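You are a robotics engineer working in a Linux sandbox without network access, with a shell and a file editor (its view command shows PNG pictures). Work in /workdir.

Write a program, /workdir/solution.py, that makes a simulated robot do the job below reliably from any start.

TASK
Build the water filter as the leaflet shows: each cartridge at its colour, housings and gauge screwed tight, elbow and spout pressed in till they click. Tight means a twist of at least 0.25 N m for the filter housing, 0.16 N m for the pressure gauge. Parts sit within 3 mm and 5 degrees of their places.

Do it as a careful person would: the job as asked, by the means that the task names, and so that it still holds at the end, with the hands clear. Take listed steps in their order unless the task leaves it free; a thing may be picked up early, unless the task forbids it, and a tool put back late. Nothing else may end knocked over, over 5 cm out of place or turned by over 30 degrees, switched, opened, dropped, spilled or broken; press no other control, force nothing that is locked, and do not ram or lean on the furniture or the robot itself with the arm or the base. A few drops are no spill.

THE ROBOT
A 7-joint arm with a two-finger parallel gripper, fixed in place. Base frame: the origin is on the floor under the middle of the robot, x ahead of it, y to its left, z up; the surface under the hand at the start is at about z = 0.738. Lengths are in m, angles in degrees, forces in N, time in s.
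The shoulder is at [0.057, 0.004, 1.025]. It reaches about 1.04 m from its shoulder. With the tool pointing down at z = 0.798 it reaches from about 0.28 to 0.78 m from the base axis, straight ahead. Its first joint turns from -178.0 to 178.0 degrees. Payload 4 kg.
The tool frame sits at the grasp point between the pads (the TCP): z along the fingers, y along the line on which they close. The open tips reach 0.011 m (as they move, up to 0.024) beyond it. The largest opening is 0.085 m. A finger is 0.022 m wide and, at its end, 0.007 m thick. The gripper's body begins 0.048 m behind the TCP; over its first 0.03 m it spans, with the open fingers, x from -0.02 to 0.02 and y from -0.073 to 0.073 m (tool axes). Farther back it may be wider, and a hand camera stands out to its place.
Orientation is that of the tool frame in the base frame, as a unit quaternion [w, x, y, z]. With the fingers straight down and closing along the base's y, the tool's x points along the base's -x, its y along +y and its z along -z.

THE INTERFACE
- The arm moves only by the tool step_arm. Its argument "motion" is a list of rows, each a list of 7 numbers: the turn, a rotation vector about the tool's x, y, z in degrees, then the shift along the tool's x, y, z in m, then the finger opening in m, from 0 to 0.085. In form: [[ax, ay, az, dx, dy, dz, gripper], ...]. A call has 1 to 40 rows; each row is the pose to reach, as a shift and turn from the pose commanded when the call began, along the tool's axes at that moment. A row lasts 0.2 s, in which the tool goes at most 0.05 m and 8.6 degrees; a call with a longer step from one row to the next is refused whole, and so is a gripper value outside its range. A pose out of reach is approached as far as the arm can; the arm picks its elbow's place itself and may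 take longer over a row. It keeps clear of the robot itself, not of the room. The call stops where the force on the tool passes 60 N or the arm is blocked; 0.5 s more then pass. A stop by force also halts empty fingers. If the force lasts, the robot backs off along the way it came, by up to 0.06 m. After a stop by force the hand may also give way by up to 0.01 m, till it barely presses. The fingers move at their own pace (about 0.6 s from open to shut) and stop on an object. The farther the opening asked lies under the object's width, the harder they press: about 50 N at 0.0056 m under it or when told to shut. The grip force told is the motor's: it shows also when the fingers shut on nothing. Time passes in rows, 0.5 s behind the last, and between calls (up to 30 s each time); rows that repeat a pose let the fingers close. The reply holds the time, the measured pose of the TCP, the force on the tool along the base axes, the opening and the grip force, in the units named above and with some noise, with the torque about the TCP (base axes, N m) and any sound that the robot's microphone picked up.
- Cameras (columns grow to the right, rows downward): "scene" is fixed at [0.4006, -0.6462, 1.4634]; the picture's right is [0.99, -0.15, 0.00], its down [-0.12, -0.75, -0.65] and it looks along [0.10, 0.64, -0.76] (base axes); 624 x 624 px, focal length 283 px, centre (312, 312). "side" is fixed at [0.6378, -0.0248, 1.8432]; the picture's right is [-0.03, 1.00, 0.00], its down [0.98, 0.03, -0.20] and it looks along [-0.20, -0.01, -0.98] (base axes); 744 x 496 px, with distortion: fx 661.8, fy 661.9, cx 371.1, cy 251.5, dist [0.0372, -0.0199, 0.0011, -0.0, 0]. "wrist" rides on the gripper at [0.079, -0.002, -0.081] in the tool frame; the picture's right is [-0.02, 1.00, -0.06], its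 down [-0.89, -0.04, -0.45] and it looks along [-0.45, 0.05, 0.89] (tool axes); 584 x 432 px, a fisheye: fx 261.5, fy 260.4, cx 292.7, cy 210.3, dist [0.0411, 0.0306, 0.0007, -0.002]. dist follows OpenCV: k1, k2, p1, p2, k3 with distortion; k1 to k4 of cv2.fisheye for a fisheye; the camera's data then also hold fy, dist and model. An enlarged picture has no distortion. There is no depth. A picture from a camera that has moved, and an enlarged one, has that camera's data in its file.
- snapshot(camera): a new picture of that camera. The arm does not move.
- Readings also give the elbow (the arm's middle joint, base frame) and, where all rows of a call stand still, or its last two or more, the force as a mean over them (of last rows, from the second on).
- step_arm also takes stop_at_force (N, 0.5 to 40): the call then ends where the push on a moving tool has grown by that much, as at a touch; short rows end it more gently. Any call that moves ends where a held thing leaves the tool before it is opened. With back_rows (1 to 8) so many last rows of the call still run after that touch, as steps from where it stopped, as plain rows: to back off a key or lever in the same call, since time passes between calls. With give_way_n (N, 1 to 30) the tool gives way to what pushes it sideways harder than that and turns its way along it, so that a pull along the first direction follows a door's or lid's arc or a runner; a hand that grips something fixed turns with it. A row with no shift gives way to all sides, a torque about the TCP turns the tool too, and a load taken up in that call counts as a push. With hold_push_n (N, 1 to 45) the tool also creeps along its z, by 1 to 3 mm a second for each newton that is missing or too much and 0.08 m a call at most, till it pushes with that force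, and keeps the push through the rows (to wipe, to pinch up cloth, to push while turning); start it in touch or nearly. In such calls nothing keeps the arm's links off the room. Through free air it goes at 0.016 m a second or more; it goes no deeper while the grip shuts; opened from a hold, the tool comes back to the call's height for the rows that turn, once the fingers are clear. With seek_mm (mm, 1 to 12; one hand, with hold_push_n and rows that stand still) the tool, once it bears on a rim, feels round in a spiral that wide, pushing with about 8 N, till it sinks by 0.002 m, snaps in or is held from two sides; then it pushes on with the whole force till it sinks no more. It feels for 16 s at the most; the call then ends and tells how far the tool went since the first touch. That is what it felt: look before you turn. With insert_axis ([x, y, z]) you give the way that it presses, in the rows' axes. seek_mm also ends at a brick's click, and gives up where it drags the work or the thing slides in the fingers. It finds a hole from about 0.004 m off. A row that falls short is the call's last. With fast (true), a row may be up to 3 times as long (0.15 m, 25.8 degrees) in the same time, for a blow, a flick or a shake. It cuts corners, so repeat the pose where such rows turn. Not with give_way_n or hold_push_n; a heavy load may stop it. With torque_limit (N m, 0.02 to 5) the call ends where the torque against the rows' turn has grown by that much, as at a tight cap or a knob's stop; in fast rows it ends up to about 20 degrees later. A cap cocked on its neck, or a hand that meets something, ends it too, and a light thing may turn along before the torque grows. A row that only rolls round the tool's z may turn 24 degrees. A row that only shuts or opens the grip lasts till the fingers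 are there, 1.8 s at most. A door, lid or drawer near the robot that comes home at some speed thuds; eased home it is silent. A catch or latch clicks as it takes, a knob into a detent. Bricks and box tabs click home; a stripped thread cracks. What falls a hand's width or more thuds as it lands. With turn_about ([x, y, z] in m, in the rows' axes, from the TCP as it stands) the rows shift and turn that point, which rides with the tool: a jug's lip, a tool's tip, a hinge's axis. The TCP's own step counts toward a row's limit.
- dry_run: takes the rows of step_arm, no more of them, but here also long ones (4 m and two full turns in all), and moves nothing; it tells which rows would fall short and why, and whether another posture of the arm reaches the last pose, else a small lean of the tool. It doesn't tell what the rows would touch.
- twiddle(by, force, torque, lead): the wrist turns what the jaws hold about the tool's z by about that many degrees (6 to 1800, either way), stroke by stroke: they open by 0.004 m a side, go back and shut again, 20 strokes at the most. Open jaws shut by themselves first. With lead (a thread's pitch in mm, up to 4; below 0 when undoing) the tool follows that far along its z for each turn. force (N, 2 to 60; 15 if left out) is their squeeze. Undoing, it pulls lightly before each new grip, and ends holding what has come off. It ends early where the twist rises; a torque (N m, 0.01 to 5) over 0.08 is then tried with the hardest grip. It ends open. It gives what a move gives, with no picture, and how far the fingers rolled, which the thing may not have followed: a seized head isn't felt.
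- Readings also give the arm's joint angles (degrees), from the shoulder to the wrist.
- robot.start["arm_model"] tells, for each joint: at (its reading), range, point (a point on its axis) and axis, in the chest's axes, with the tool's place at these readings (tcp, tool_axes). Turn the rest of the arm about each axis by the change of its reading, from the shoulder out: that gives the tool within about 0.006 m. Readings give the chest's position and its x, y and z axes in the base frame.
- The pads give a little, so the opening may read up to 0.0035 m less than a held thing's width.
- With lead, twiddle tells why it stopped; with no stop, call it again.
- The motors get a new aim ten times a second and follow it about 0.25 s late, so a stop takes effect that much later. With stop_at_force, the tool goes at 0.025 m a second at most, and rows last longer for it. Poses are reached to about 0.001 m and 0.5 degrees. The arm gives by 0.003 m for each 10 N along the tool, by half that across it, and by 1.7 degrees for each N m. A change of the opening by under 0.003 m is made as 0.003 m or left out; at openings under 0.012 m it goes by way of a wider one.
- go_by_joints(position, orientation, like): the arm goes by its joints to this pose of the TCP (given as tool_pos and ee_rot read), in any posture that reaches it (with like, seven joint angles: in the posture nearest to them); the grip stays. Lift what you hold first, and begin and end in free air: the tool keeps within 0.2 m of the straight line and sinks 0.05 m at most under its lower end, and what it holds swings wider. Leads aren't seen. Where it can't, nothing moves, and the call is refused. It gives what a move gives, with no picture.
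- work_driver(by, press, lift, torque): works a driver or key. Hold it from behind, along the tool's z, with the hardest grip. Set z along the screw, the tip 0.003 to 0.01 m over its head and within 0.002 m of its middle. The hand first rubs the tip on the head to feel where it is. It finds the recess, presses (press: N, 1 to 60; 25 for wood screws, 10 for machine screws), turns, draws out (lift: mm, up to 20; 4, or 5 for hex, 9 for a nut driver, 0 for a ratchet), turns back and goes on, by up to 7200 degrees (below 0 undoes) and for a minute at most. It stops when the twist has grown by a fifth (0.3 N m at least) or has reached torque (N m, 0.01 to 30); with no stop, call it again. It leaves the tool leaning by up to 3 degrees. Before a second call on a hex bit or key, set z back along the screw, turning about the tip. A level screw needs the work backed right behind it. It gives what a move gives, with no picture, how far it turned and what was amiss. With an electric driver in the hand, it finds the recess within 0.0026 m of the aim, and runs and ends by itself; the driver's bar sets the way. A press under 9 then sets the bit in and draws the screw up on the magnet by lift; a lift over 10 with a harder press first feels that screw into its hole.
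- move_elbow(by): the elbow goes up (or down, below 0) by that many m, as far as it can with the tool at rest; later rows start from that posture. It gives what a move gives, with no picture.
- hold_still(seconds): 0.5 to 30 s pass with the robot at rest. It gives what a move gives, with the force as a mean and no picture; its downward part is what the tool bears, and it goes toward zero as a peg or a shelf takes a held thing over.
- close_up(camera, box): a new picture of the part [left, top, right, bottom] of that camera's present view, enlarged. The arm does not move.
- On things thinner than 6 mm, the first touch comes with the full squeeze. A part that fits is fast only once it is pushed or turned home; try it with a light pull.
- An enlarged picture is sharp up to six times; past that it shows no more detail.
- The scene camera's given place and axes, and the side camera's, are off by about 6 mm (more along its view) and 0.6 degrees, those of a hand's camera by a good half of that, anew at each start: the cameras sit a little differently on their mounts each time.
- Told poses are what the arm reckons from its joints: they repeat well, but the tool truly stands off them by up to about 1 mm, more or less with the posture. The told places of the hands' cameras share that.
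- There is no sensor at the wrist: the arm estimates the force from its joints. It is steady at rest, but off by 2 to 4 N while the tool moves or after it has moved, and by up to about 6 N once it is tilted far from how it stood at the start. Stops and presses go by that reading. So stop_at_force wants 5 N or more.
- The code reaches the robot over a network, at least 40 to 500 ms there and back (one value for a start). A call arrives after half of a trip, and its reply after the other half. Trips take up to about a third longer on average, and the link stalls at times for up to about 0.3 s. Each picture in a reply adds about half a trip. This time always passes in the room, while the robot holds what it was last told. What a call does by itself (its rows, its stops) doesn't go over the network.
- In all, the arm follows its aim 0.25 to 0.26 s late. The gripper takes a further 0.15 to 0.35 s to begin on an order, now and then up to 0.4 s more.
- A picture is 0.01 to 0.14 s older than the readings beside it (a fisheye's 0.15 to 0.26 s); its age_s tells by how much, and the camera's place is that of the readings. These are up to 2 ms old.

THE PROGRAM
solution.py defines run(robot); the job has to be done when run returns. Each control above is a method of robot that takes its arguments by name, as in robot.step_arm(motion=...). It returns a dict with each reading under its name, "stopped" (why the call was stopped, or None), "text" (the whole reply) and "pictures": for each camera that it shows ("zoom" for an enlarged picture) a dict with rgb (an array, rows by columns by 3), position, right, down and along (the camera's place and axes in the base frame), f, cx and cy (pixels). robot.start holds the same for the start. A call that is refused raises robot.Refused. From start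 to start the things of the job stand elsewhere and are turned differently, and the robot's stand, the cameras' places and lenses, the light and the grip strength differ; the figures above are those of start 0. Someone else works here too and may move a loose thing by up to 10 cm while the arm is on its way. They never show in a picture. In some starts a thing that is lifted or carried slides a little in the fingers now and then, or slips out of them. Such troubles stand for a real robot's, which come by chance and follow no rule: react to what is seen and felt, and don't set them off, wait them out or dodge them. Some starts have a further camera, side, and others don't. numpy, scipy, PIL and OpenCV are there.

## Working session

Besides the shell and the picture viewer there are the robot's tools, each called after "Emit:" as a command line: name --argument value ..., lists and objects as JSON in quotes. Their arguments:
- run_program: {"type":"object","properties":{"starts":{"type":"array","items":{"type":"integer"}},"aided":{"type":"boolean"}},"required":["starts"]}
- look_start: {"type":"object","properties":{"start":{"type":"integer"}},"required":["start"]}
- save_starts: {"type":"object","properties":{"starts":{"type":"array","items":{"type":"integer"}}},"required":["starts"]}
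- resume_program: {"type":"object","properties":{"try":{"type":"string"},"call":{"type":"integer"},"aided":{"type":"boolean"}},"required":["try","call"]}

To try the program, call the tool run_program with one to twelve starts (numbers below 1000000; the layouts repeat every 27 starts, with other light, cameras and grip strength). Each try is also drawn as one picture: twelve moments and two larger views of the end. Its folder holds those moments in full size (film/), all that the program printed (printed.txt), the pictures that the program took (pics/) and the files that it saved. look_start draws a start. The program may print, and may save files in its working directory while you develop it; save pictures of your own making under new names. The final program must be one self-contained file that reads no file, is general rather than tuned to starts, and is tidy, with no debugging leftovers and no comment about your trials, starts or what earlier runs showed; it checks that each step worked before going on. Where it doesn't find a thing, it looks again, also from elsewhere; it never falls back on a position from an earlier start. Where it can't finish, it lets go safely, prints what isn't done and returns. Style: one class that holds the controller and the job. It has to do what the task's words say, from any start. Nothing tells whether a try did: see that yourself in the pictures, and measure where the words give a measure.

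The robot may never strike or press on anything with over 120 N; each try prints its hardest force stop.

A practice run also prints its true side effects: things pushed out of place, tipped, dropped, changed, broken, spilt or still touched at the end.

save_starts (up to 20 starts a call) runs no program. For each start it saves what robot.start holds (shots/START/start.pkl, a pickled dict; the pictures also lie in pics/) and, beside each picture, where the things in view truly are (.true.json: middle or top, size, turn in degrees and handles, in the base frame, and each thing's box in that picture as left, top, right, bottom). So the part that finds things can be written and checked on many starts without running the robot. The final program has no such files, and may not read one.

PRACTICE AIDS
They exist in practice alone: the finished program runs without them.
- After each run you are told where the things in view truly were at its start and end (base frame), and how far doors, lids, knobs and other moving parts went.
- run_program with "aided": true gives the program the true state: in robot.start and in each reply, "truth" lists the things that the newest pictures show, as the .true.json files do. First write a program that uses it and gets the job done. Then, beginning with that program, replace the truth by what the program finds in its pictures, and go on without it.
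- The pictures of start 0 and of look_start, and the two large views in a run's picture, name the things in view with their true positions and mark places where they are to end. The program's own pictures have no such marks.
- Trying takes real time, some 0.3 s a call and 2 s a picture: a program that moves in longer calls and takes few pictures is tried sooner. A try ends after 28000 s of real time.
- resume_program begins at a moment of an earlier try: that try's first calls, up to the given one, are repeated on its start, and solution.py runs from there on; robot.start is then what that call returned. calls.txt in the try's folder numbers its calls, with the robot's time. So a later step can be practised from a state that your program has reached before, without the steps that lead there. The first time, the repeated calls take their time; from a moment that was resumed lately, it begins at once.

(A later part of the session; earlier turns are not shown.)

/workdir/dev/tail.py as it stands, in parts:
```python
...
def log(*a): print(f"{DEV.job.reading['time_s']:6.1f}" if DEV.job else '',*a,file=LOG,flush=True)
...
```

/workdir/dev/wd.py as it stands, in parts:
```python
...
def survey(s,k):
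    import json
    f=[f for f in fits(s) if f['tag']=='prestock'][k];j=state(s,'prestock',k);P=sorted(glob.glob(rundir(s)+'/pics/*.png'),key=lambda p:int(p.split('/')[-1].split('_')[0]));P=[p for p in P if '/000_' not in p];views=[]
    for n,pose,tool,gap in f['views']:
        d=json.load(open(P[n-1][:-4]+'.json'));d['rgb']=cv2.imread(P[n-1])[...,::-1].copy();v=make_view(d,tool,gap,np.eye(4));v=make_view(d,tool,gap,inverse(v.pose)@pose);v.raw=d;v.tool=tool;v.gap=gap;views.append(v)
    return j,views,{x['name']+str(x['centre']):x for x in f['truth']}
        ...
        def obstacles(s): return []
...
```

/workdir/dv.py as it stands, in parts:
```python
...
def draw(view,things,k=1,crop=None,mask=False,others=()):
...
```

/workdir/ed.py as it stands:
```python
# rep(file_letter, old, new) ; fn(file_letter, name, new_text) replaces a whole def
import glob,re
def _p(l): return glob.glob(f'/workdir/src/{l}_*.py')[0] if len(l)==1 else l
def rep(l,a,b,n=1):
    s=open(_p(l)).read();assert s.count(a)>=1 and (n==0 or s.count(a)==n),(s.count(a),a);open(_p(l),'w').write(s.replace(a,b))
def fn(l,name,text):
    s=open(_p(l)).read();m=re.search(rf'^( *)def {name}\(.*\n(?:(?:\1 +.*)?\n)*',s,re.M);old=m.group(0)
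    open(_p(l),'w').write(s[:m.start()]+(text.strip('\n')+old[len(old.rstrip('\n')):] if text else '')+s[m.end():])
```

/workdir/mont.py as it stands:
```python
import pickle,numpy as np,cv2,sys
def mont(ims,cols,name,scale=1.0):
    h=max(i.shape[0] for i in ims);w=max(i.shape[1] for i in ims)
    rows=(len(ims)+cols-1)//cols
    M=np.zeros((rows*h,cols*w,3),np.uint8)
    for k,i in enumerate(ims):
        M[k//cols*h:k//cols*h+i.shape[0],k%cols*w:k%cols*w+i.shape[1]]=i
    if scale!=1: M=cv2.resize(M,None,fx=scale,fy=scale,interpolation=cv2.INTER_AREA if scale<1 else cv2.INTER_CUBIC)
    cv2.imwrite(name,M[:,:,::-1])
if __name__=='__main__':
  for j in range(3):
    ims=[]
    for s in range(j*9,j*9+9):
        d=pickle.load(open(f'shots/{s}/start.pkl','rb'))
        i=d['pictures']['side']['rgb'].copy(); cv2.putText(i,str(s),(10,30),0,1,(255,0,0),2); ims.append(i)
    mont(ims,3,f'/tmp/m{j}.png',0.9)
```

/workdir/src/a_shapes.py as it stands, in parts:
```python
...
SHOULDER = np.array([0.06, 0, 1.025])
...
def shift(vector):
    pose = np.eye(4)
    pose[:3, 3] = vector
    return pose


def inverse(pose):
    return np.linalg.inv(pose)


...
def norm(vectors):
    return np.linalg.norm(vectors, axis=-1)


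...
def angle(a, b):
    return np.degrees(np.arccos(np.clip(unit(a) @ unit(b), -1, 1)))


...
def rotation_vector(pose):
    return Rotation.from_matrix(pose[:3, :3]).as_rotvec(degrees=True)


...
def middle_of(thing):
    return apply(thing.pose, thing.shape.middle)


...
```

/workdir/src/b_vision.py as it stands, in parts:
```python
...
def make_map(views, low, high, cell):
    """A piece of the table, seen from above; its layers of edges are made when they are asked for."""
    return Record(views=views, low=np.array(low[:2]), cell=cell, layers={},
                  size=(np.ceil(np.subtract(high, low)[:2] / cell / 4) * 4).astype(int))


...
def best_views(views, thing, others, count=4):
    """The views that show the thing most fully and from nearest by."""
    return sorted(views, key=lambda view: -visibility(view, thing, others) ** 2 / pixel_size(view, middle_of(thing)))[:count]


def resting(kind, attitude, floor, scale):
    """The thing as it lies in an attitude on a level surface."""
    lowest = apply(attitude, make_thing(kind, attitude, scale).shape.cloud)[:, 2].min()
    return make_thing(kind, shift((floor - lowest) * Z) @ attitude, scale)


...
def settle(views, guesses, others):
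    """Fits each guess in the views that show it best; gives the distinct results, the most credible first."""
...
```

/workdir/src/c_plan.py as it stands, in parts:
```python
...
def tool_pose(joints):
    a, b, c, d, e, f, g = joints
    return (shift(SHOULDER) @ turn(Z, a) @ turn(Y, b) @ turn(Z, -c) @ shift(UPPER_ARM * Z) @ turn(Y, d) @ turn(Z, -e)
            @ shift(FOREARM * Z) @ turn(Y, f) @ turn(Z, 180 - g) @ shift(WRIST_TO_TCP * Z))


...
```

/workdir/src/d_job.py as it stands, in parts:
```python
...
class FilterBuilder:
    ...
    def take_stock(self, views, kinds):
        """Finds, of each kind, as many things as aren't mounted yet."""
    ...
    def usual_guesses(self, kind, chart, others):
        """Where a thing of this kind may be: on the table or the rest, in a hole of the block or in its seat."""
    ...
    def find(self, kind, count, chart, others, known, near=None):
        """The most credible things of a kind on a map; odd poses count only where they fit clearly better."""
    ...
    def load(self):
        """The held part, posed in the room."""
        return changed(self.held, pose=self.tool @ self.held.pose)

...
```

View /tmp/a.png

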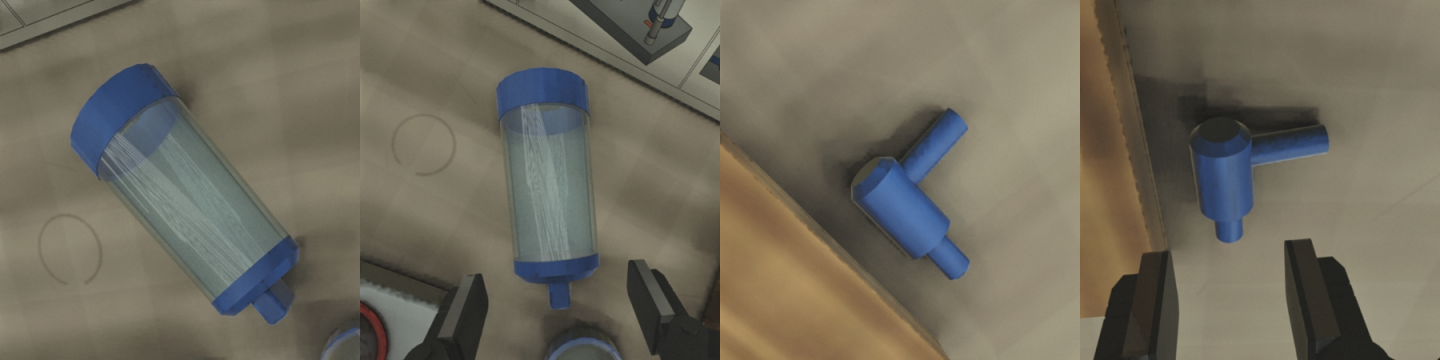

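```bash
cd /workdir && cat src/b_vision.py
```

```text
# ---------------------------------------------------------------------------------------------- seeing

def project(view, points):
    local = (np.asarray(points) - view.pose[:3, 3]) @ view.pose[:3, :3]
    if view.fisheye is None:
        plane = local[..., :2] / np.maximum(local[..., 2:], 0.005)
    else:
        off_axis = np.arctan2(norm(local[..., :2]), local[..., 2]).clip(0, 1.6)[..., None]
        plane = unit(local[..., :2]) * off_axis * np.polyval([*view.fisheye[::-1], 1], off_axis ** 2)
    return plane * view.focal + view.centre


def make_view(picture, tool, gap, mount, load=None):
    """A picture of the wrist camera with its corrected pose and a mask of what gripper and load leave free."""
    told = shift(picture["position"])
    told[:3, :3] = np.transpose([picture["right"], picture["down"], picture["along"]])
    rgb = cv2.GaussianBlur(picture["rgb"].astype(np.float32) / 255, (0, 0), 0.8)
    total = rgb.sum(2) + 0.12
    blue = 2 * (rgb[..., 2] - rgb[..., 0]) / total
    view = Record(pose=told @ mount, focal=np.array([picture["f"], picture.get("fy", picture["f"])]),
                  centre=np.array([picture["cx"], picture["cy"]]) - 0.5,
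                  fisheye=picture["dist"] if picture.get("model") == "fisheye" else None,
                  channels={"rgb": rgb, "light": rgb.mean(2), "blue": blue, "navy": blue - 0.2 * np.log(total),
                            "red": 2 * (rgb[..., 0] + rgb[..., 2] - 2 * rgb[..., 1]) / total})
    rows, columns = np.indices(total.shape)
    free = np.ones(total.shape, np.float32)
    if view.fisheye is not None:
        free[np.hypot(columns - view.centre[0], rows - view.centre[1]) > 1.15 * view.focal[0]] = 0
    for corners in finger_solids(gap) + ([apply(load.pose, points) for points in load.shape.corners] if load else []):
        cv2.fillConvexPoly(free, cv2.convexHull(project(view, apply(tool, corners)).astype(np.int32)), 0)
    view.free = cv2.erode(free, np.ones((9, 9)), borderValue=0)
    return view


def sample(image, pixels, method=cv2.INTER_LINEAR):
    """The image's values at an array of pixel positions."""
    grid = pixels.astype(np.float32)
    return cv2.remap(image, grid, None, method) if grid.ndim == 3 else cv2.remap(image, grid[None], None, method)[0]


def pixel_size(view, point):
    return norm(point - view.pose[:3, 3]) / view.focal[0]


def walk_outline(corners, flat, spacing):
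    """Evenly spaced points on a solid's outline in a projection `flat`, and the outward normals there."""
    first = cv2.convexHull(flat.astype(np.float32), returnPoints=False)[:, 0]
    second = np.roll(first, -1)
    sides = flat[second] - flat[first]
    marks = np.r_[0, np.cumsum(norm(sides) + 1e-9)]
    count = int(np.clip(marks[-1] / spacing, 6, 200))
    steps = (np.arange(count) + 0.5) * marks[-1] / count
    side = np.searchsorted(marks, steps) - 1
    share = ((steps - marks[side]) / np.diff(marks)[side])[:, None]
    return corners[first[side]] * (1 - share) + corners[second[side]] * share, unit(sides[side, ::-1] * (1, -1))


def outline(thing, flatten, eye, spacing):
    """Points of the thing (own frame) where its outline shows from an eye, their normals and materials."""
    shape, eye = thing.shape, apply(inverse(thing.pose), eye)
    pieces = [(*walk_outline(corners, flatten(apply(thing.pose, corners)), spacing), index)
              for index, corners in enumerate(shape.corners)
              if shape.materials[index] and (np.ptp(corners[:, 2]) or abs(unit(eye - corners[0])[2]) > 0.3)]
    points, normals = (np.vstack([piece[k] for piece in pieces]) for k in (0, 1))
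    owner = np.concatenate([np.full(len(piece[0]), piece[2]) for piece in pieces])[:, None]
    materials = np.array(shape.materials, str)
    leaves = pierce(shape, points, eye, -0.5 * MM)
    tones = np.where(np.isin(materials, BLUES), "blue", materials)
    hides = (leaves > MM) | (np.isfinite(leaves) & (tones[owner] == tones))
    shown = ~(hides & (owner != np.arange(len(materials)))).any(1) | (thing.kind == "ring")
    return points[shown], normals[shown], materials[owner[shown, 0]]


def is_hidden(points, eye, things, blue=False):
    """Which points lie behind one of the things, or are blue and lie before a blue piece of one."""
    hidden = np.zeros(len(points), bool)
    for thing in things:
        if (norm(np.cross(middle_of(thing) - points, unit(eye - points))) < thing.shape.radius).any():
            back = inverse(thing.pose)
            leaves = pierce(thing.shape, apply(back, points), apply(back, eye), 0.5 * MM)
            hidden |= (leaves > 3 * MM).any(1) | blue & np.isfinite(leaves[:, np.isin(thing.shape.materials, BLUES)]).any(1)
    return hidden


def match_edges(view, thing, reach, others):
    """Looks for the picture's edges within `reach` (m) of the thing's outline."""
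    eye, size = view.pose[:3, 3], pixel_size(view, middle_of(thing))
    points, normals, materials = outline(thing, lambda world: project(view, world), eye, max(3, 1.5 * MM / size))
    world = apply(thing.pose, points)
    pixels = project(view, world)
    shown = (sample(view.free, pixels) > 0.99) & ~is_hidden(world, eye, others, np.isin(materials, BLUES))
    if shown.sum() < 6:
        return None
    points, normals, materials, pixels = points[shown], normals[shown], materials[shown], pixels[shown]
    span = min(max(reach / size, 2), 60)
    offsets = np.arange(-np.ceil(span) - 1, np.ceil(span) + 1.1, 0.5)
    steps = np.zeros((len(points), len(offsets) - 2))
    for material in set(materials):
        channel, sign = EDGES.get(material, ANY_EDGE)
        mine = materials == material
        lines = pixels[mine, None] + offsets[:, None] * normals[mine, None]
        profile = sample(view.channels[channel], lines, cv2.INTER_CUBIC)
        fall = profile[:, :-2] - profile[:, 2:]
        steps[mine] = (sign * fall if sign else norm(fall)) * sample(view.free, lines)[:, 1:-1]
    before, here, after, offsets = steps[:, :-2], steps[:, 1:-1], steps[:, 2:], offsets[2:-2]
    peaks = np.where((here >= before) & (here >= after), here, 0).clip(0)
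    best = (np.arange(len(points)), np.argmax(np.sqrt(peaks) * np.exp(-0.5 * (offsets / span) ** 2), 1))
    bend = np.minimum(before[best] - 2 * here[best] + after[best], -1e-6)
    found = offsets[best[1]] + 0.25 * np.clip((before[best] - after[best]) / bend, -2, 2)
    return Record(view=view, points=points, normals=normals, materials=materials, size=size, span=span, offset=found,
                  target=(pixels * normals).sum(1) + found, strength=peaks[best] ** 2 / (peaks[best] ** 2 + 0.015 ** 2))


def agreement(view_matches):
    """From 0 to 1: how much of the outline lies on clear edges, with every material given its say."""
    if not view_matches:
        return 0.0
    hits = np.concatenate([m.strength * np.exp(-0.5 * (m.offset / max(0.6, 0.5 * MM / m.size)) ** 2)
                           for m in view_matches])
    materials = np.concatenate([m.materials for m in view_matches])
    groups = [hits[materials == material] for material in set(materials)]
    weights = [np.sqrt(len(group)) for group in groups]
    return float(np.average([group.mean() for group in groups], weights=weights) * len(hits) / (len(hits) + 5))


def fit(views, thing, slack, reaches, others=(), pivot=None, calibrate=False):
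    """Moves the thing until its outline lies on the edges in all views.

    `slack` is how far it may be off (mm, degrees) along and about the axes of the pose `pivot`, or else the room's
    axes through its middle. `reaches` is how far edges are looked for in each round (mm).
    With `calibrate`, its scale and the camera's seat on the hand are fitted too.
    """
    sigma = np.r_[np.multiply(slack[:3], MM), slack[3:], calibrate * np.array([0.04, 4 * MM, 4 * MM, 9 * MM, .4, .4, .4])]
    basis = np.diag(sigma)[sigma > 0]
    pivot = shift(middle_of(thing)) if pivot is None else pivot
    in_pivot = inverse(pivot) @ thing.pose

    def unpack(state):
        values = state @ basis
        return (pivot @ shift(values[:3]) @ turn(values[3:6], 1) @ in_pivot, thing.scale * (1 + values[6]),
                shift(values[7:10]) @ turn(values[10:], 1))

    def match(state, reach):
        pose, scale, mount = unpack(state)
        moved = make_thing(thing.kind, pose, scale) if calibrate else changed(thing, pose=pose)
        pairs = [(view, match_edges(changed(view, pose=view.pose @ mount), moved, reach * MM, others)) for view in views]
        return changed(moved, mount=mount), [changed(m, view=view, points=m.points / scale) for view, m in pairs if m]

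    def misfit(state, matches):
        pose, scale, mount = unpack(state)
        return np.concatenate([(project(changed(m.view, pose=m.view.pose @ mount), apply(pose, m.points * scale))
                                * m.normals).sum(1) - m.target for m in matches])

    state, eye = np.zeros(len(basis)), np.eye(len(basis))
    for reach in reaches:
        matches = match(state, reach)[1]
        if not matches:
            break
        trust = np.concatenate([m.strength / max(1.0, 0.6 * MM / m.size) ** 2 * min(1, 30 / len(m.points)) for m in matches])
        spans = np.concatenate([np.full(len(m.points), m.span) for m in matches])
        errors = misfit(state, matches)
        slopes = np.array([misfit(state + 0.001 * step, matches) - errors for step in eye]).T / 0.001
        change = np.zeros(len(basis))
        for width in (1, 1, 0.6, 0.6, 0.4, 0.4, 0.4, 0.4):
            weights = trust / (1 + ((errors + slopes @ change) / (width * spans)) ** 2) ** 2
            change = -np.linalg.solve(slopes.T @ (slopes * weights[:, None]) + eye, slopes.T @ (weights * errors) + state)
        state = state + change
    fitted, matches = match(state, 1.5)
    return changed(fitted, score=agreement(matches), matches=matches)


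def make_map(views, low, high, cell):
    """A piece of the table, seen from above; its layers of edges are made when they are asked for."""
    return Record(views=views, low=np.array(low[:2]), cell=cell, layers={},
                  size=(np.ceil(np.subtract(high, low)[:2] / cell / 4) * 4).astype(int))


def edge_layer(chart, height, channel):
    """The edges on which the views agree at one height, as complex numbers that hold their directions."""
    if (height, channel) not in chart.layers:
        xs, ys = np.meshgrid(*[low + (np.arange(0, size, 4) + 1.5) * chart.cell for low, size in zip(chart.low, chart.size)])
        points = np.dstack([xs, ys, np.full_like(xs, height)])
        edges, weights = 0, 0.02
        for view in chart.views:
            pixels = cv2.resize(project(view, points).astype(np.float32), None, fx=4, fy=4)
            steep = cv2.resize(unit(view.pose[:3, 3] - points)[..., 2].astype(np.float32), None, fx=4, fy=4)
            weight = cv2.erode(sample(view.free, pixels), np.ones((3, 3))) * steep ** 6
            blur = 0.35 * chart.cell / pixel_size(view, points.mean((0, 1)))
            flat = sample(cv2.GaussianBlur(view.channels[channel], (0, 0), blur), pixels)
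            slope = (cv2.Sobel(flat, -1, 1, 0) + 1j * cv2.Sobel(flat, -1, 0, 1)) / 8
            if channel == "rgb":
                slope = (slope ** 2).sum(2)
                edges = edges + weight * slope / (abs(slope) + 0.04 ** 2)
            else:
                edges = edges - weight * slope / np.hypot(abs(slope), 0.05)
            weights = weights + weight
        chart.layers[height, channel] = (edges / weights).astype(np.complex64)
    return chart.layers[height, channel]


def propose(chart, thing, count, others=()):
    """Slides and turns the thing's outline from above over the map; gives it at the places that match best."""
    middle = middle_of(thing) * (1, 1, 0)
    thing = changed(thing, pose=shift(-middle) @ thing.pose)
    spacing = max(2, thing.shape.radius / chart.cell / 10)
    points, normals, materials = outline(thing, lambda world: world[:, :2] / (50 - world[:, 2:]) * 50 / chart.cell,
                                         50 * Z, spacing)
    points = apply(thing.pose, points)
    spots, normals = points[:, :2] @ (1, 1j) / chart.cell, normals @ (1, 1j)
    border = int(abs(spots).max()) + 2
    keys = [(round(z / chart.cell / 2) * chart.cell * 2, EDGES_FROM_ABOVE.get(material, ANY_EDGE)[0])
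            for z, material in zip(points[:, 2], materials)]
    layers = {key: np.pad(edge_layer(chart, *key), border) for key in set(keys)}
    layers = {key: (layer.real.copy(), layer.imag.copy()) for key, layer in layers.items()}
    signs = np.array([EDGES_FROM_ABOVE.get(material, ANY_EDGE)[1] for material in materials])
    shares = np.array([np.sum(materials == material) ** -0.5 for material in materials])
    width, height = chart.size
    best, best_yaw = np.zeros((2, height, width), np.float32)
    is_round = thing.kind in ROUND and abs(thing.pose[2, 2]) > 0.99
    for yaw in np.linspace(0, 360, 1 if is_round else int(2.5 * border), endpoint=False):
        spin = np.exp(1j * np.radians(yaw))
        wanted = np.where(signs, signs * normals * spin, (normals * spin) ** 2) * shares / shares.sum()
        total = np.zeros((height, width), np.float32)
        for key, spot, direction in zip(keys, np.round(spots * spin) + border * (1 + 1j), wanted):
            window = np.s_[int(spot.imag):int(spot.imag) + height, int(spot.real):int(spot.real) + width]
            cv2.scaleAdd(layers[key][0][window], direction.real, total, total)
            cv2.scaleAdd(layers[key][1][window], direction.imag, total, total)
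        best_yaw[total > best] = yaw
        best = np.maximum(best, total)
    rows, columns = np.nonzero((best == cv2.dilate(best, np.ones((5, 5)))) & (best > 0.1))
    peaks = (changed(thing, hint=float(score), pose=shift([*(chart.low + chart.cell * np.array([column, row])), 0])
                     @ turn(Z, best_yaw[row, column]) @ thing.pose)
             for score, row, column in sorted(zip(best[rows, columns], rows, columns), reverse=True))
    return list(islice((peak for peak in peaks if is_possible(peak, others)), count))


def is_possible(thing, others):
    """Whether the thing is within the work area and not inside another one."""
    offset = (middle_of(thing) - SHOULDER)[:2]
    if thing.kind == "leaflet" and angle(thing.pose[:2, 1], offset) > 70:
        return False
    cores = apply(thing.pose, [corners.mean(0) for corners in thing.shape.corners] + [thing.shape.middle])
    depths = -distance_to(thing, cores)
    return 0.2 < norm(offset) < 1.05 and not any(
        np.mean(distance_to(other, cores) < depths / 2) > 0.3 or distance_to(thing, middle_of(other)) < 0
        for other in others if other.kind != "ring" or thing.kind == "ring")


def visibility(view, thing, others):
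    """The share of a thing that neither the gripper nor other things hide in a view."""
    points = apply(thing.pose, thing.shape.skin[::5])
    return np.mean(sample(view.free, project(view, points)) * ~is_hidden(points, view.pose[:3, 3], others))


def best_views(views, thing, others, count=4):
    """The views that show the thing most fully and from nearest by."""
    return sorted(views, key=lambda view: -visibility(view, thing, others) ** 2 / pixel_size(view, middle_of(thing)))[:count]


def resting(kind, attitude, floor, scale):
    """The thing as it lies in an attitude on a level surface."""
    lowest = apply(attitude, make_thing(kind, attitude, scale).shape.cloud)[:, 2].min()
    return make_thing(kind, shift((floor - lowest) * Z) @ attitude, scale)


def attitudes(kind):
    """The ways in which a thing can lie on a level surface."""
    upright, lying, inverted = np.eye(4), turn(Y, 90), turn(Y, 180)
    return {"cartridge": [upright, lying], "housing": [upright, lying @ turn(Z, 45)],
            "gauge": [upright, lying, turn(Y, 56), inverted],
            "elbow": [turn(X, 90 * side) @ turn(Z, 9 * side) for side in (1, -1)],
            "spout": [turn(Y, 92.5 * side) for side in (1, -1)]}.get(kind, [upright])


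def odd_attitudes(kind):
    """Attitudes all round, for a thing that leans on another."""
    if kind in ROUND:
        return [turn(Y, tilt) for tilt in range(0, 91 if kind in ("ring", "cartridge") else 181, 15)]
    if kind == "spout":
        return [turn(Y, tilt) @ turn(Z, spin) for tilt in range(56, 129, 12) for spin in (0, 25, -25, 180, 155, 205)]
    return [turn(Y, tilt) @ turn(Z, spin) for tilt in range(30, 151, 20) for spin in range(0, 360, 30)]


def settle(views, guesses, others):
    """Fits each guess in the views that show it best; gives the distinct results, the most credible first."""
    fitted = []
    for guess in guesses:
        chosen = best_views(views, guess, others)
        for spin in (0, 45, 90, 135) if guess.kind == "housing" else (0,):
            thing = fit(chosen, changed(guess, pose=guess.pose @ turn(Z, spin)), guess.slack, (7, 5, 3, 2, 1.5), others)
            thing.score *= min(1, np.mean([visibility(view, thing, others) for view in chosen[:2]]) / 0.25)
            fitted.append(thing)
    return distinct(sorted(fitted, key=doubt))


def doubt(thing):
    return -thing.score * np.sqrt(thing.hint)


def distinct(things):
    """Leaves out the things that overlap one before them."""
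    kept = []
    for thing in things:
        if is_possible(thing, kept) and all(norm(middle_of(thing) - middle_of(other)) > 0.03 for other in kept):
            kept.append(thing)
    return kept


def colour_at(views, points):
    """How warm and how light the pictures are at these points, measured against each picture as a whole."""
    def in_view(view):
        pixels = project(view, points)
        blue, light = (np.median(sample(view.channels[channel], pixels)) for channel in ("blue", "light"))
        return 2 * blue, np.log((light + 0.02) / np.median(view.channels["light"][view.free > 0]))
    return np.median([in_view(view) for view in views], axis=0)


def colour_of(views, part):
    return colour_at(views, apply(part.pose, 0.7 * part.shape.skin + 0.3 * part.shape.middle))
```

```bash
cd /workdir && cat dev/stock_test.py; cat dv.py | head -40; cat data.py
```

```text
exec(open('/workdir/dev/wd.py').read())
def f(s):
    j,views,T=survey(s,1);t0=time.time();j.take_stock(views,("leaflet", "block", "housing", "cartridge", "ring", "elbow", "spout", "gauge"));out=[]
    for x in j.things:
        C=[c for n,c in T.items() if x.kind in n and 'rest' not in n]
        e=min([norm(middle_of(x)-c['centre']) for c in C],default=0)*1e3
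        if x.kind in PARTS and (e>5 or x.score<.5): out.append(f"{x.kind} {x.hint:.2f}/{x.score:.2f} e{e:.0f}")
    return f"{s[-2:]} n{len(j.things)} {time.time()-t0:.0f}s "+' | '.join(out)
print(*pmap(f,[p.split('/')[-2] for p in sorted(glob.glob(f'/workdir/runs/{sys.argv[1]}*/dev.pkl'))]),sep='\n')
# offline helpers
import sys,time,pickle,glob;sys.path.insert(0,'/workdir')
for f in sorted(glob.glob('/workdir/src/[abc]_*.py')): exec(compile(open(f).read(),f,'exec'))
from data import load
from mont import mont
np.set_printoptions(precision=4,suppress=True,linewidth=170)
cv2.setNumThreads(1)
NEW=[4,5,7,9,10,15,16,18,20,22,23,24];OLD=[1,2,3,8,13,17]
def V(v,mount=np.eye(4)):
    T=shift(v['p']);T[:3,:3]=v['R'];w=make_view(v,T,v['gap'],mount);w.raw=v;w.tool=T;return w
def draw(view,things,k=1,crop=None,mask=False,others=()):
    im=view.raw['rgb'].copy()
    if mask: im[view.free<.5]=im[view.free<.5]//2+np.uint8([60,0,0])
    o=np.zeros(2)
    if crop is not None:
        c=project(view,middle_of(things[0]));h=1.25*things[0].shape.radius/pixel_size(view,middle_of(things[0]));o=c-h;k=crop/(2*h)
        im=cv2.warpAffine(im,np.array([[k,0,-o[0]*k],[0,k,-o[1]*k]]),(crop,crop),flags=cv2.INTER_CUBIC)
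    elif k!=1: im=cv2.warpAffine(im,np.array([[k,0,0],[0,k,0.]]),(int(im.shape[1]*k),int(im.shape[0]*k)),flags=cv2.INTER_CUBIC)
    for t in things:
        m=match_edges(view,t,.0015,others)
        if m is None: continue
        for p,off,s in zip(project(view,apply(t.pose,m.points)),m.offset,m.strength):
            good=s*np.exp(-.5*(off/max(.6,.0005/m.size))**2)>.4
            cv2.circle(im,tuple(((p-o)*k*8).astype(int).tolist()),8,(0,255,0) if good else (255,0,255),-1,cv2.LINE_AA,3)
    return im
def label(im,s): cv2.putText(im,str(s),(4,16),0,.5,(0,0,0),3);cv2.putText(im,str(s),(4,16),0,.5,(255,255,0),1);return im
def pmap(f,xs):
    import multiprocessing as mp
    with mp.Pool(2) as p: return p.map(f,xs,1)
def cal(s):
    pose,sc,mount=pickle.load(open(f'/workdir/dev/cal{s}.pkl','rb'));return make_thing('base',pose,sc),mount
def solid_resid(views,t,reach=.002,others=()):
    """per solid rows: dx,dy,dz_low,dz_high,grow | offset (mm)"""
    out={}
    for v in views:
        m=match_edges(v,t,reach,others)
        if m is None: continue
        W=apply(t.pose,m.points);p=project(v,W)
        J=np.array([((project(v,W+t.pose[:3,k]*1e-4)-p)*m.normals).sum(1)*10 for k in (0,1,2,2)]+[0*m.offset+.001/m.size]).T
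        h=m.points@FACES.T;D=np.array([np.where(m.materials==str(mat),(h-pl).max(1),9) for pl,mat in zip(t.shape.planes,t.shape.materials)]);own=D.argmin(0)
import pickle,glob,cv2
def load(s):
    P,T,st,w=pickle.load(open(sorted(glob.glob(f'/workdir/runs/*_start{s}/data.pkl'))[-1],'rb'))
    for v in P: v['rgb']=cv2.imdecode(v['rgb'],1)
    st['pictures']={'wrist':w}
    return P,T,st
```

```bash
cd /workdir && cat > /tmp/t.py <<'E'
exec(open('/workdir/dev/wd.py').read())
j,views,T=survey(50,1)
j.take_stock(views,("leaflet","block"))
chart=make_map(views,(0.05,-0.7),(1.15,0.95),.003)
G=j.usual_guesses('housing',chart,j.obstacles())
for g in G: print(round(g.hint,2),(middle_of(g)*1e3).astype(int),round(angle(g.pose[:3,2],Z)))
R=settle(views,G,j.obstacles())
for g in R: print('R',round(g.hint,2),round(g.score,2),(middle_of(g)*1e3).astype(int),round(angle(g.pose[:3,2],Z)))
t=resting('housing',np.eye(4),j.table,j.base.scale);t.pose=shift((.589,-.205,0))@t.pose
r=settle(views,[t],j.obstacles())[0];print(r.score,middle_of(r))
mont([draw(v,[r],crop=300,others=j.obstacles()) for v in best_views(views,t,j.obstacles())],4,'/tmp/a.png')
E
./py /tmp/t.py
```

```text
0.44 [ 482 -201  801] 0
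0.44 [ 668 -150  801] 0
0.43 [ 554 -375  801] 0
0.41 [ 398 -216  801] 0
0.38 [ 746 -111  801] 0
0.36 [ 761 -102  801] 0
0.35 [ 578 -375  801] 0
0.32 [587 230 801] 0
0.56 [ 437 -210  763] 90
0.53 [ 701 -135  763] 90
0.42 [ 449 -207  763] 90
0.42 [ 554 -195  763] 90
0.33 [ 611 -189  763] 90
0.28 [ 617 -369  763] 90
0.27 [ 599 -168  763] 90
0.26 [ 626 -372  763] 90
R 0.53 0.71 [ 699 -134  761] 90
R 0.56 0.68 [ 436 -209  761] 90
R 0.42 0.35 [ 553 -194  762] 90
R 0.28 0.19 [ 617 -369  762] 90
R 0.32 0.16 [583 228 801] 0
R 0.43 0.1 [ 551 -377  801] 0
0.5322717254047502 [ 0.5894 -0.2043  0.8012]
```

View /tmp/a.png

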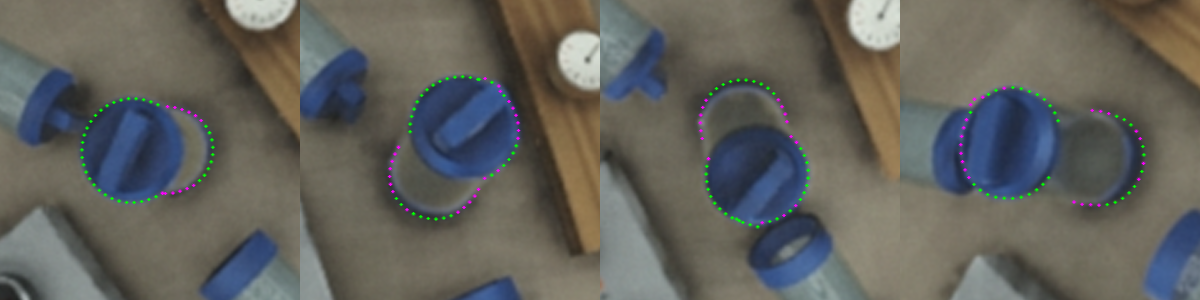

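```bash
cd /workdir && cp -r src /tmp/src_026 && cat > /tmp/e.py <<'E'
from ed import *
rep('b',"(np.isfinite(leaves) & (tones[owner] == tones))","((leaves > -0.04) & (tones[owner] == tones))")
E
PYTHONPATH=. python /tmp/e.py; ./py /tmp/t.py; ls -d runs/02[2-6]*/dev.pkl | wc -l; time ./py dev/stock_test.py 026
```

```text
0.59 [ 590 -204  801] 0
0.26 [ 482 -201  801] 0
0.26 [ 395 -216  801] 0
0.23 [ 665 -153  801] 0
0.23 [ 551 -372  801] 0
0.21 [ 761 -102  801] 0
0.2 [ 743 -114  801] 0
0.2 [ 560 -387  801] 0
0.56 [ 437 -210  763] 90
0.53 [ 701 -135  763] 90
0.42 [ 449 -207  763] 90
0.42 [ 554 -195  763] 90
0.33 [ 611 -189  763] 90
0.28 [ 617 -369  763] 90
0.27 [ 599 -168  763] 90
0.26 [ 626 -372  763] 90
R 0.53 0.71 [ 699 -134  761] 90
R 0.56 0.68 [ 436 -209  761] 90
R 0.59 0.55 [ 589 -204  801] 0
R 0.28 0.19 [ 617 -369  762] 90
R 0.23 0.14 [ 549 -367  801] 0
0.5398635636405771 [ 0.5892 -0.2043  0.802 ]
34
31 n15 26s 
36 n15 25s 
39 n15 27s 
45 n15 26s 
46 n15 27s ring 0.61/0.48 e1
48 n15 26s ring 0.63/0.45 e3
49 n15 25s ring 0.58/0.49 e1 | ring 0.61/0.47 e1 | ring 0.58/0.46 e1 | gauge 0.57/0.48 e2
50 n15 27s ring 0.69/0.49 e1
real	1m47.644s
user	3m29.146s
sys	0m1.311s
```

```bash
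cd /workdir && cat > /tmp/t.py <<'E'
exec(open('/workdir/dev/wd.py').read())
import re
R=[];OK=[]
for p in sorted(glob.glob('/workdir/runs/02[4-6]*/log.txt')):
    last=None;held=False
    for l in open(p):
        m=re.search(r'\[([^\]]*)\]',l)
        if '.go_b' in l:
            q=np.array(m.group(1).split(),float)
            if last is not None: OK.append((p[-10:-8],l.split()[0],last,q,held))
            last=q
        elif '.step' in l:
            r=np.array(m.group(1).split(),float);held=r[6]==0
            if abs(r[:6]).max()>0: last=None
        elif 'REFUSED go_by' in l and last is not None: R.append((p[-10:-8],l.split()[0],last,np.array(m.group(1).split(),float),held))
def feat(a,b):
    T=np.array([tool_pose(q) for q in np.linspace(a,b,15)]);t=T[:,:3,3]
    return dict(z=(t[[0,-1],2]*1e3-738).astype(int).tolist(),dip=int((t[[0,-1],2].min()-t[:,2].min())*1e3),L=int(norm(t[0]-t[-1])*1e3),r=int(norm((t-SHOULDER)[:,:2]).min()*1e3))
print(len(R),len(OK))
for held in (0,1):
  for flip in (0,1):
    n=lambda S:sum(1 for s in S if s[4]==held and (s[2][5]*s[3][5]<0)==flip);print('held',held,'flip',flip,n(R),n(OK))
seen=set()
for s,t,a,b,h in R[::2]:
    if (s,t) in seen: continue
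    seen.add((s,t));print(s,t,a.astype(int).tolist(),b.astype(int).tolist(),int(h),*feat(a,b).values())
E
./py /tmp/t.py | sed 's/, / /g' | head -70
```

```text
97 4892
held 0 flip 0 6 3870
held 0 flip 1 0 83
held 1 flip 0 17 845
held 1 flip 1 74 94
27 1204.2 [-43 51 0 92 109 -60 -42] [-30 42 0 83 37 11 -56] 1 [124 200] 0 253 596
42 1494.4 [19 40 0 86 -98 -36 43] [35 44 0 80 -55 7 39] 1 [256 208] 0 435 735
43 1729.0 [-5 31 -1 92 -71 22 15] [20 23 0 106 -98 -19 35] 1 [289 274] 0 113 634
44 725.5 [91 22 -1 103 22 52 -27] [102 11 0 128 42 28 -53] 0 [201 180] 0 82 393
44 961.3 [46 22 -2 99 -114 -40 19] [41 27 0 91 -90 2 -6] 1 [321 360] 0 191 616
44 966.5 [41 27 0 91 -90 2 -5] [35 32 0 83 -65 45 -32] 1 [369 330] 0 145 693
44 2130.5 [82 34 0 117 -85 -66 -18] [111 35 0 119 -117 -100 21] 1 [262 337] 0 224 350
44 2297.3 [30 9 -5 124 -123 -24 89] [50 18 0 120 -81 1 73] 1 [243 217] 0 269 467
47 978.0 [-25 60 0 57 79 -24 -59] [0 60 0 50 44 17 -55] 1 [247 204] 0 210 912
55 862.3 [-22 39 1 94 111 -31 -17] [0 32 0 92 85 14 8] 1 [175 282] 0 135 666
56 627.4 [28 28 0 113 -87 -26 44] [35 28 0 98 -37 21 51] 1 [202 215] 0 285 591
56 828.8 [-12 10 8 100 23 30 -6] [-17 24 3 104 70 -32 -21] 1 [370 341] 0 230 574
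56 1573.5 [2 41 0 108 -122 -58 35] [-4 38 0 93 -76 21 -1] 1 [122 190] 11 399 460
59 584.8 [39 60 0 46 44 48 109] [7 47 0 63 1 66 25] 1 [194 150] 2 341 618
62 786.2 [34 20 0 112 -80 -15 61] [43 25 0 95 -33 30 61] 1 [282 258] 0 264 614
62 911.0 [23 39 1 106 -84 -42 42] [18 37 0 87 -56 26 -7] 1 [182 219] 3 299 629
62 1856.4 [-6 32 1 87 25 24 43] [-15 34 0 103 72 -43 4] 1 [254 279] 0 161 676
64 626.8 [25 48 0 65 -30 37 21] [53 36 0 100 -73 -37 28] 1 [200 253] 0 122 696
65 784.4 [-61 30 0 115 83 -27 -35] [-45 30 0 93 41 15 -55] 1 [177 249] 0 134 580
65 1438.0 [-8 34 0 89 -89 -26 63] [12 44 0 66 -16 39 67] 1 [315 214] 0 459 744
65 1740.1 [-32 38 -1 113 81 -31 -41] [-1 46 0 83 61 27 12] 1 [125 143] 10 145 584
68 605.7 [30 35 -1 75 4 69 68] [-12 35 0 96 -65 93 -44] 1 [215 336] 15 145 446
68 899.7 [-29 34 -44 112 46 19 105] [-22 37 -27 100 66 -29 42] 1 [149 305] 0 233 539
68 1504.7 [15 35 0 103 -103 -33 66] [2 30 0 101 -68 27 13] 1 [179 215] 0 165 619
31 996.6 [30 30 0 94 -117 -36 -6] [11 25 0 96 -74 28 -49] 1 [266 321] 0 110 653
31 1888.8 [12 45 0 82 -47 20 5] [42 45 0 80 -89 -37 24] 1 [162 254] 0 170 741
39 769.6 [-27 34 1 89 38 22 7] [-37 30 0 100 73 -30 -17] 1 [232 307] 0 126 693
45 1020.9 [63 34 9 136 -129 -83 -11] [63 4 12 135 -144 -112 -5] 1 [277 407] 0 202 167
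45 1030.6 [38 26 0 104 -82 -31 1] [21 35 0 79 -41 34 0] 1 [309 267] 0 105 662
45 1362.8 [-61 51 0 100 111 -67 -30] [-24 48 0 73 61 20 -3] 1 [121 196] 16 293 521
45 1429.6 [-9 27 0 120 113 -22 -75] [-9 27 0 97 30 43 -69] 1 [132 202] 0 233 492
45 1432.0 [-9 27 0 115 96 -7 -75] [-9 27 0 105 59 20 -71] 1 [169 210] 0 142 571
45 1433.5 [-9 27 0 115 96 -7 -75] [-4 28 0 102 65 19 -51] 1 [169 223] 0 118 571
46 441.6 [4 21 -3 124 -102 -11 85] [19 22 -1 111 -50 20 79] 1 [165 203] 0 265 498
46 743.6 [-12 29 1 63 34 27 -11] [-20 12 0 100 72 -36 -13] 1 [518 539] 0 221 654
48 670.7 [-34 15 0 121 -20 35 66] [-43 33 0 101 -59 97 -38] 1 [168 333] 1 223 367
48 1549.0 [-28 13 0 86 0 64 0] [-36 56 0 93 -58 73 -29] 1 [351 96] 0 322 472
49 417.3 [10 64 4 14 -11 85 -151] [10 57 2 35 1 81 -39] 1 [243 192] 0 108 701
49 714.5 [23 27 0 110 -83 -30 42] [24 31 0 93 -42 12 51] 1 [248 249] 0 239 621
49 887.6 [-33 28 -1 113 85 -13 -26] [-2 30 0 97 67 26 10] 1 [184 246] 0 154 594
50 738.4 [-34 43 1 103 99 -40 -48] [3 38 0 90 71 21 9] 1 [117 210] 0 189 601
50 884.8 [-53 24 -1 130 109 -27 -52] [-45 26 0 110 24 27 -56] 1 [121 147] 0 175 411
50 887.1 [-49 25 0 123 81 -9 -55] [-46 25 0 114 44 14 -56] 1 [146 155] 0 84 515
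50 888.4 [-49 25 0 123 81 -9 -55] [-25 34 0 91 75 27 -6] 1 [146 263] 0 239 515
50 1454.3 [-13 44 0 76 -25 28 32] [30 32 0 100 -71 -39 18] 1 [181 321] 0 319 701
50 1499.2 [-7 22 0 90 -23 28 4] [33 38 0 98 -70 -40 13] 1 [332 260] 0 249 655
```

```bash
cd /workdir && sed -i '/^seen=set/,$d' /tmp/t.py && cp /tmp/t.py dev/refusals.py && cat >> /tmp/t.py <<'E'
def F(a,b):
    Q=np.linspace(a,b,21);T=np.array([tool_pose(q) for q in Q]);g=T[:,2,:3];t=T[:,:3,3]
    dev=max(angle(x,g[0])+angle(x,g[-1]) for x in g)-angle(g[0],g[-1])
    far=max(min(angle(x,g[0]),angle(x,g[-1])) for x in g)
    rot=norm(rotation_vector(inverse(T[0])@T[-1]))
    rl=sum(norm(rotation_vector(inverse(x)@y)) for x,y in zip(T,T[1:]))
    k=np.argmin(abs(Q[:,5]))
    return dict(dev=dev,far=far,tilt=angle(g[0],g[-1]),over=max(angle(x,g[0]) for x in g)-angle(g[0],g[-1]),rot=rot,extra=rl-rot,j5=abs(Q[k,4]),d6=abs(a[5]-b[5]),d5=abs(a[4]-b[4]),end6=abs(b[5]),st6=abs(a[5]),L=norm(t[0]-t[-1])*1e3,dq=abs(a-b).max(),end5=abs(b[4]),st5=abs(a[4]),
      lean=max(angle(x,-Z) for x in T[:,:3,2])-max(angle(x,-Z) for x in T[[0,-1],:3,2]),lean2=min(angle(x,-Z) for x in T[[0,-1],:3,2])-min(angle(x,-Z) for x in T[:,:3,2]))
A=[F(a,b) for s,t,a,b,h in R if h and a[5]*b[5]<0];B=[F(a,b) for s,t,a,b,h in OK if h and a[5]*b[5]<0]
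for k in A[0]: print(k,'ref',np.percentile([x[k] for x in A],[0,10,50,90,100]).round(0),'ok',np.percentile([x[k] for x in B],[0,10,50,90,100]).round(0))
E
./py /tmp/t.py | tail -18
```

```text
held 1 flip 1 74 94
dev ref [ 0.  0.  2.  5. 23.] ok [ 0.  0.  0.  2. 12.]
far ref [ 2.  5. 14. 33. 55.] ok [ 3.  7. 15. 28. 51.]
tilt ref [ 3.  9. 27. 65. 92.] ok [ 6. 14. 30. 57. 91.]
over ref [0. 0. 0. 0. 7.] ok [0. 0. 0. 0. 0.]
rot ref [ 20.  31.  55.  90. 111.] ok [ 11.  23.  41.  68. 130.]
extra ref [ 0.  0.  2.  6. 10.] ok [0. 0. 1. 7. 9.]
j5 ref [40. 46. 67. 88. 94.] ok [  2.  29.  47.  80. 102.]
d6 ref [ 24.  35.  55.  76. 125.] ok [ 17.  25.  48.  79. 118.]
d5 ref [ 4. 20. 40. 60. 84.] ok [ 3. 14. 30. 54. 71.]
end6 ref [  1.  14.  28.  43. 104.] ok [ 2.  8. 18. 66. 96.]
st6 ref [ 7.  9. 26. 40. 83.] ok [ 1.  6. 18. 65. 68.]
L ref [ 73. 106. 190. 339. 459.] ok [ 27.  79. 172. 359. 502.]
dq ref [ 30.  39.  60.  82. 125.] ok [ 20.  25.  50.  79. 118.]
end5 ref [ 16.  25.  66.  84. 125.] ok [ 0.  0. 52. 76. 97.]
st5 ref [ 23.  32.  82. 111. 139.] ok [  0.   1.  46.  84. 110.]
lean ref [ 0.  0.  0.  2. 11.] ok [0. 0. 0. 0. 1.]
lean2 ref [ 0.  0.  0.  0. 11.] ok [ 0.  0.  0.  0. 16.]
```

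```bash
cd /workdir && cat >> /tmp/t.py <<'E'
C=[F(a,b) for s,t,a,b,h in OK if not h and a[5]*b[5]<0]
for lo,hi in ((0,30),(30,40),(40,50),(50,60),(60,75),(75,120)): print('J5',lo,[sum(lo<=x['j5']<hi for x in S) for S in (A,B,C)])
import matplotlib
E
./py /tmp/t.py 2>&1| grep J5; grep -n "go_by_joints" runs/026_start50/calls.txt | sed -n 100,103p | cut -c1-400; python - <<'E'
import pickle
s=pickle.load(open('/workdir/shots/0/start.pkl','rb'));print(s['arm_model'])
E
```

```text
J5 0 [np.int64(0), np.int64(10), np.int64(14)]
J5 30 [np.int64(0), np.int64(14), np.int64(13)]
J5 40 [np.int64(12), np.int64(34), np.int64(15)]
J5 50 [np.int64(15), np.int64(15), np.int64(10)]
J5 60 [np.int64(19), np.int64(8), np.int64(17)]
J5 75 [np.int64(28), np.int64(13), np.int64(14)]
427:427 774.0 s go_by_joints
428:428 775.2 s go_by_joints
458:458 843.9 s go_by_joints
461:461 848.5 s go_by_joints
{'at': [-141.26, -42.55, -87.63, 87.4, -42.58, 93.52, -128.76], 'range': [[-175.0, 175.0], [-126.0, 126.0], [-175.0, 175.0], [2.0, 145.0], [-175.0, 175.0], [-117.0, 117.0], [-175.0, 175.0]], 'point': [[0.06, 0.0, -0.1284], [0.0566, 0.0042, 0.0], [0.1636, 0.0982, 0.155], [0.2784, 0.19, 0.3057], [0.4125, 0.0305, 0.3141], [0.4788, -0.0518, 0.3206], [0.4789, -0.0518, 0.1532]], 'axis': [[0.0, 0.0, 1.0], [0.6258, -0.78, 0.0], [-0.5274, -0.4232, -0.7367], [0.5999, 0.4284, -0.6757], [-0.6249, 0.7783, -0.0614], [0.7798, 0.6261, -0.0005], [0.0003, 0.0003, 1.0]], 'slides': [False, False, False, False, False, False, False], 'tcp': [0.4788, -0.0518, 0.0111], 'tool_axes': [[-1.0, 0.0, 0.0003], [0.0, 1.0, -0.0003], [-0.0003, -0.0003, -1.0]]}
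```

```bash
cd /workdir && cat > dev/inserts.py <<'E'
exec(open('/workdir/dev/wd.py').read())
import re
kind=sys.argv[1]
for p in sorted(glob.glob(f'/workdir/runs/{sys.argv[2]}*/log.txt')):
    fam=None;dabs=[];err=None;on=False
    for l in open(p):
        if f' plan {kind}' in l: fam=re.search(r'\(\(.*\)',l);fam=fam and fam.group(0)
        elif f' load {kind}' in l: err=re.sub(' +',' ',l[l.find('sc '):].strip());err=re.sub(r'moved.*err','',err)[:48];dabs=[];on=True;z0=None
        elif on and '.step' in l:
            P=np.array(re.search(r' p \[([^\]]*)',l).group(1).split(),float);r=np.array(re.search(r'\[([^\]]*)',l).group(1).split(),float)
            if 'stop_at' in l:
                if z0 is None: z0=last[2]-norm(r[3:6])+2
                dabs.append(f"{P[2]-z0:.1f}"+'*'*('STOP' in l))
        elif on and dabs and re.search(f'(exam|NOTFOUND|refit) {kind}',l):
            print(p.split('/')[-2][1:].replace('_start',':'),l.split()[0],fam,err,'|',' '.join(dabs[:12]),len(dabs),'|',l.split()[2],re.sub(' +',' ',re.search(r'moved \[[^\]]*\]',l).group(0)),l[l.find('tilt'):].split()[1]);on=False
        if ' p [' in l: last=np.array(re.search(r' p \[([^\]]*)',l).group(1).split(),float)
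E
./py dev/inserts.py elbow '02[2-6]'
```

```text
22:13 1225.8 ((25, 180), 90) sc 0.91  [-0.1 1.0 -0.2] tilt 90.0/90 yaw -104.1 | 0.8 1 | exam moved [ 0.1 -0.2 0.9] 89.4/90
22:13 1276.5 ((5, 180), 45) sc 0.49  [ 1.0 0.3 -0.7] tilt 0.1/0 yaw -101.6/- | -1.8 1 | exam moved [-9.3 -0.6 -0.5] 0.3/0
22:3 1556.2 ((6, 0), 60) sc 0.73  [0.8 0.2 0.8] tilt 2.6/2 yaw -150.0/-14 | 2.5* 3.3* 2.5* -0.1 4 | exam moved [-5.4 3.9 0.1] 0.2/0
24:27 1655.2 ((8, 0), 90) sc 0.82  [-0.1 -0.1 1.7] tilt 0.2/0 yaw 48.5/50. | 5.2* 1.0* 2 | exam moved [-3.5 12.0 0.2] 0.1/0
24:34 1471.7 ((5, 180), 45) sc 0.80  [0.5 0.0 0.6] tilt 0.2/1 yaw -101.6/-10 | -1.1 1 | exam moved [-8.0 -0.3 -0.6] 0.5/0
24:42 1535.5 ((5, 180), 45) sc 0.72  [-0.3 -0.5 -0.3] tilt 0.4/0 yaw 25.7/25 | -2.0 1 | exam moved [ 7.1 -5.3 -0.3] 0.1/0
24:43 1774.9 ((5, 0), 45) sc 0.74  [ 0.4 -0.6 0.6] tilt 0.1/0 yaw 56.3/56. | -0.7 1 | exam moved [ 5.9 -1.9 0.6] 0.2/0
24:44 2177.1 ((31, 180), 90) sc 0.78  [-1.8 -0.1 -0.0] tilt 88.5/91 yaw -97.2 | 1.8* 1 | exam moved [ 1.9 -0.1 0.3] 89.6/90
24:44 2339.9 ((6, 180), 60) sc 0.80  [-0.3 0.7 -0.3] tilt 0.9/3 yaw 75.5/77. | 1.7* 1 | exam moved [ 8.2 -0.1 0.6] 0.2/0
24:47 1592.0 ((7, 0), 75) sc 0.78  [ 0.7 -0.5 0.4] tilt 0.1/1 yaw 87.2/87. | 0.4 1 | exam moved [-4.3 1.8 0.9] 0.2/0
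25:55 2035.7 ((5, 180), 45) sc 0.83  [-0.3 -0.6 0.0] tilt 0.9/2 yaw 19.0/18. | -1.2 1 | exam moved [-1.0 4.5 -4.2] 0.3/0
25:59 1766.2 ((13, 180), 120) sc 0.77  [-0.1 0.5 0.4] tilt 91.0/92 yaw 124.0/1 | 1.2 1 | exam moved [-0.2 -0.7 0.8] 90.3/90
25:59 1902.1 ((6, 180), 60) sc 0.52  [-2.2 -0.8 0.4] tilt 1.8/2 yaw -58.7/-6 | 6.8* 6.9* 7.1* 6.6* 5.0* 6.1* 7.0* 6.9* 7.0* 6.7* 6.9* 5.2* 14 | exam moved [ 5.9 2.2 -3.3] 0.5/0
25:62 2005.3 ((8, 0), 90) sc 0.91  [-0.6 0.0 -0.3] tilt 0.5/1 yaw 53.6/53. | -1.0 1 | exam moved [-4.1 11.2 -4.4] 0.1/0
25:64 2090.9 ((5, 180), 45) sc 0.84  [ 0.5 -0.2 -0.4] tilt 0.1/0 yaw 167.1/1 | 1.7 1 | exam moved [-1.4 7.9 -3.4] 0.2/0
25:65 1661.1 ((7, 0), 75) sc 0.49  [ -2.8 1.7 -14.4] tilt 119.5/90 yaw -17 | 15.6* 1 | exam moved [-0.7 0.1 0.6] 89.9/90
25:65 1709.8 ((8, 0), 90) sc 0.90  [-0.1 -0.2 -0.4] tilt 89.6/91 yaw -73.8 | 0.1 1 | exam moved [ 0.3 -0.0 0.5] 89.8/90
25:65 1774.3 ((5, 180), 45) sc 0.79  [ 0.3 -0.8 0.2] tilt 0.4/0 yaw 22.4/21. | 1.3 1 | exam moved [ 5.2 -6.5 -2.5] 0.2/0
25:68 1534.7 ((5, 180), 45) sc 0.76  [-0.1 0.0 1.3] tilt 1.4/1 yaw -141.9/-1 | -2.2 1 | exam moved [-5.0 4.2 -3.6] 0.3/0
26:31 1951.3 ((6, 0), 60) sc 0.80  [-0.6 0.3 -0.8] tilt 5.4/4 yaw 49.1/50. | 6.3* 6.2* 8.5* 6.8* 8.5* -1.4 6 | exam moved [ 4.0 -2.6 -3.1] 0.3/0
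26:36 1321.6 ((5, 0), 45) sc 0.74  [ 0.2 -0.6 -0.1] tilt 1.9/3 yaw 12.1/12 | -1.2* 1 | exam moved [ 1.1 -2.7 -3.4] 0.5/0
26:39 1196.7 ((6, 180), 60) sc 0.75  [0.1 0.0 0.0] tilt 0.2/0 yaw 17.0/17.0 | -0.6 1 | exam moved [ 3.4 -6.2 -4.4] 0.4/0
26:45 1907.2 ((5, 180), 45) sc 0.84  [ 0.1 -0.1 -0.1] tilt 0.9/0 yaw -134.3/ | -2.2 1 | exam moved [-8.1 3.8 -3.5] 0.2/0
26:46 1107.5 ((6, 0), 60) sc 0.72  [-0.2 0.3 1.1] tilt 1.0/1 yaw 34.3/35.0 | 0.1 1 | exam moved [ 4.1 -4.0 -3.7] 0.8/0
26:48 1286.4 ((6, 180), 60) sc 0.80  [-2.6 0.9 0.1] tilt 0.8/1 yaw 171.8/172 | 2.5* 1 | NOTFOUND moved [0.0 0.0 0.0] 0.6/90
26:48 1579.0 ((6, 180), 60) sc 0.81  [-2.4 1.3 -0.3] tilt 0.3/0 yaw 172.1/17 | 3.6* 1 | exam moved [5.2 6.4 1.3] 1.9/16
26:49 1622.9 ((6, 180), 60) sc 0.86  [-0.4 -0.7 -0.2] tilt 3.6/5 yaw 43.8/47 | -1.3 1 | exam moved [ 1.6 -0.5 -2.6] 0.2/0
26:50 1539.8 ((8, 0), 90) sc 0.84  [ 0.3 -0.3 -0.2] tilt 0.3/0 yaw 55.6/55 | 0.4 1 | exam moved [-5.0 12.9 -3.1] 0.2/0
```

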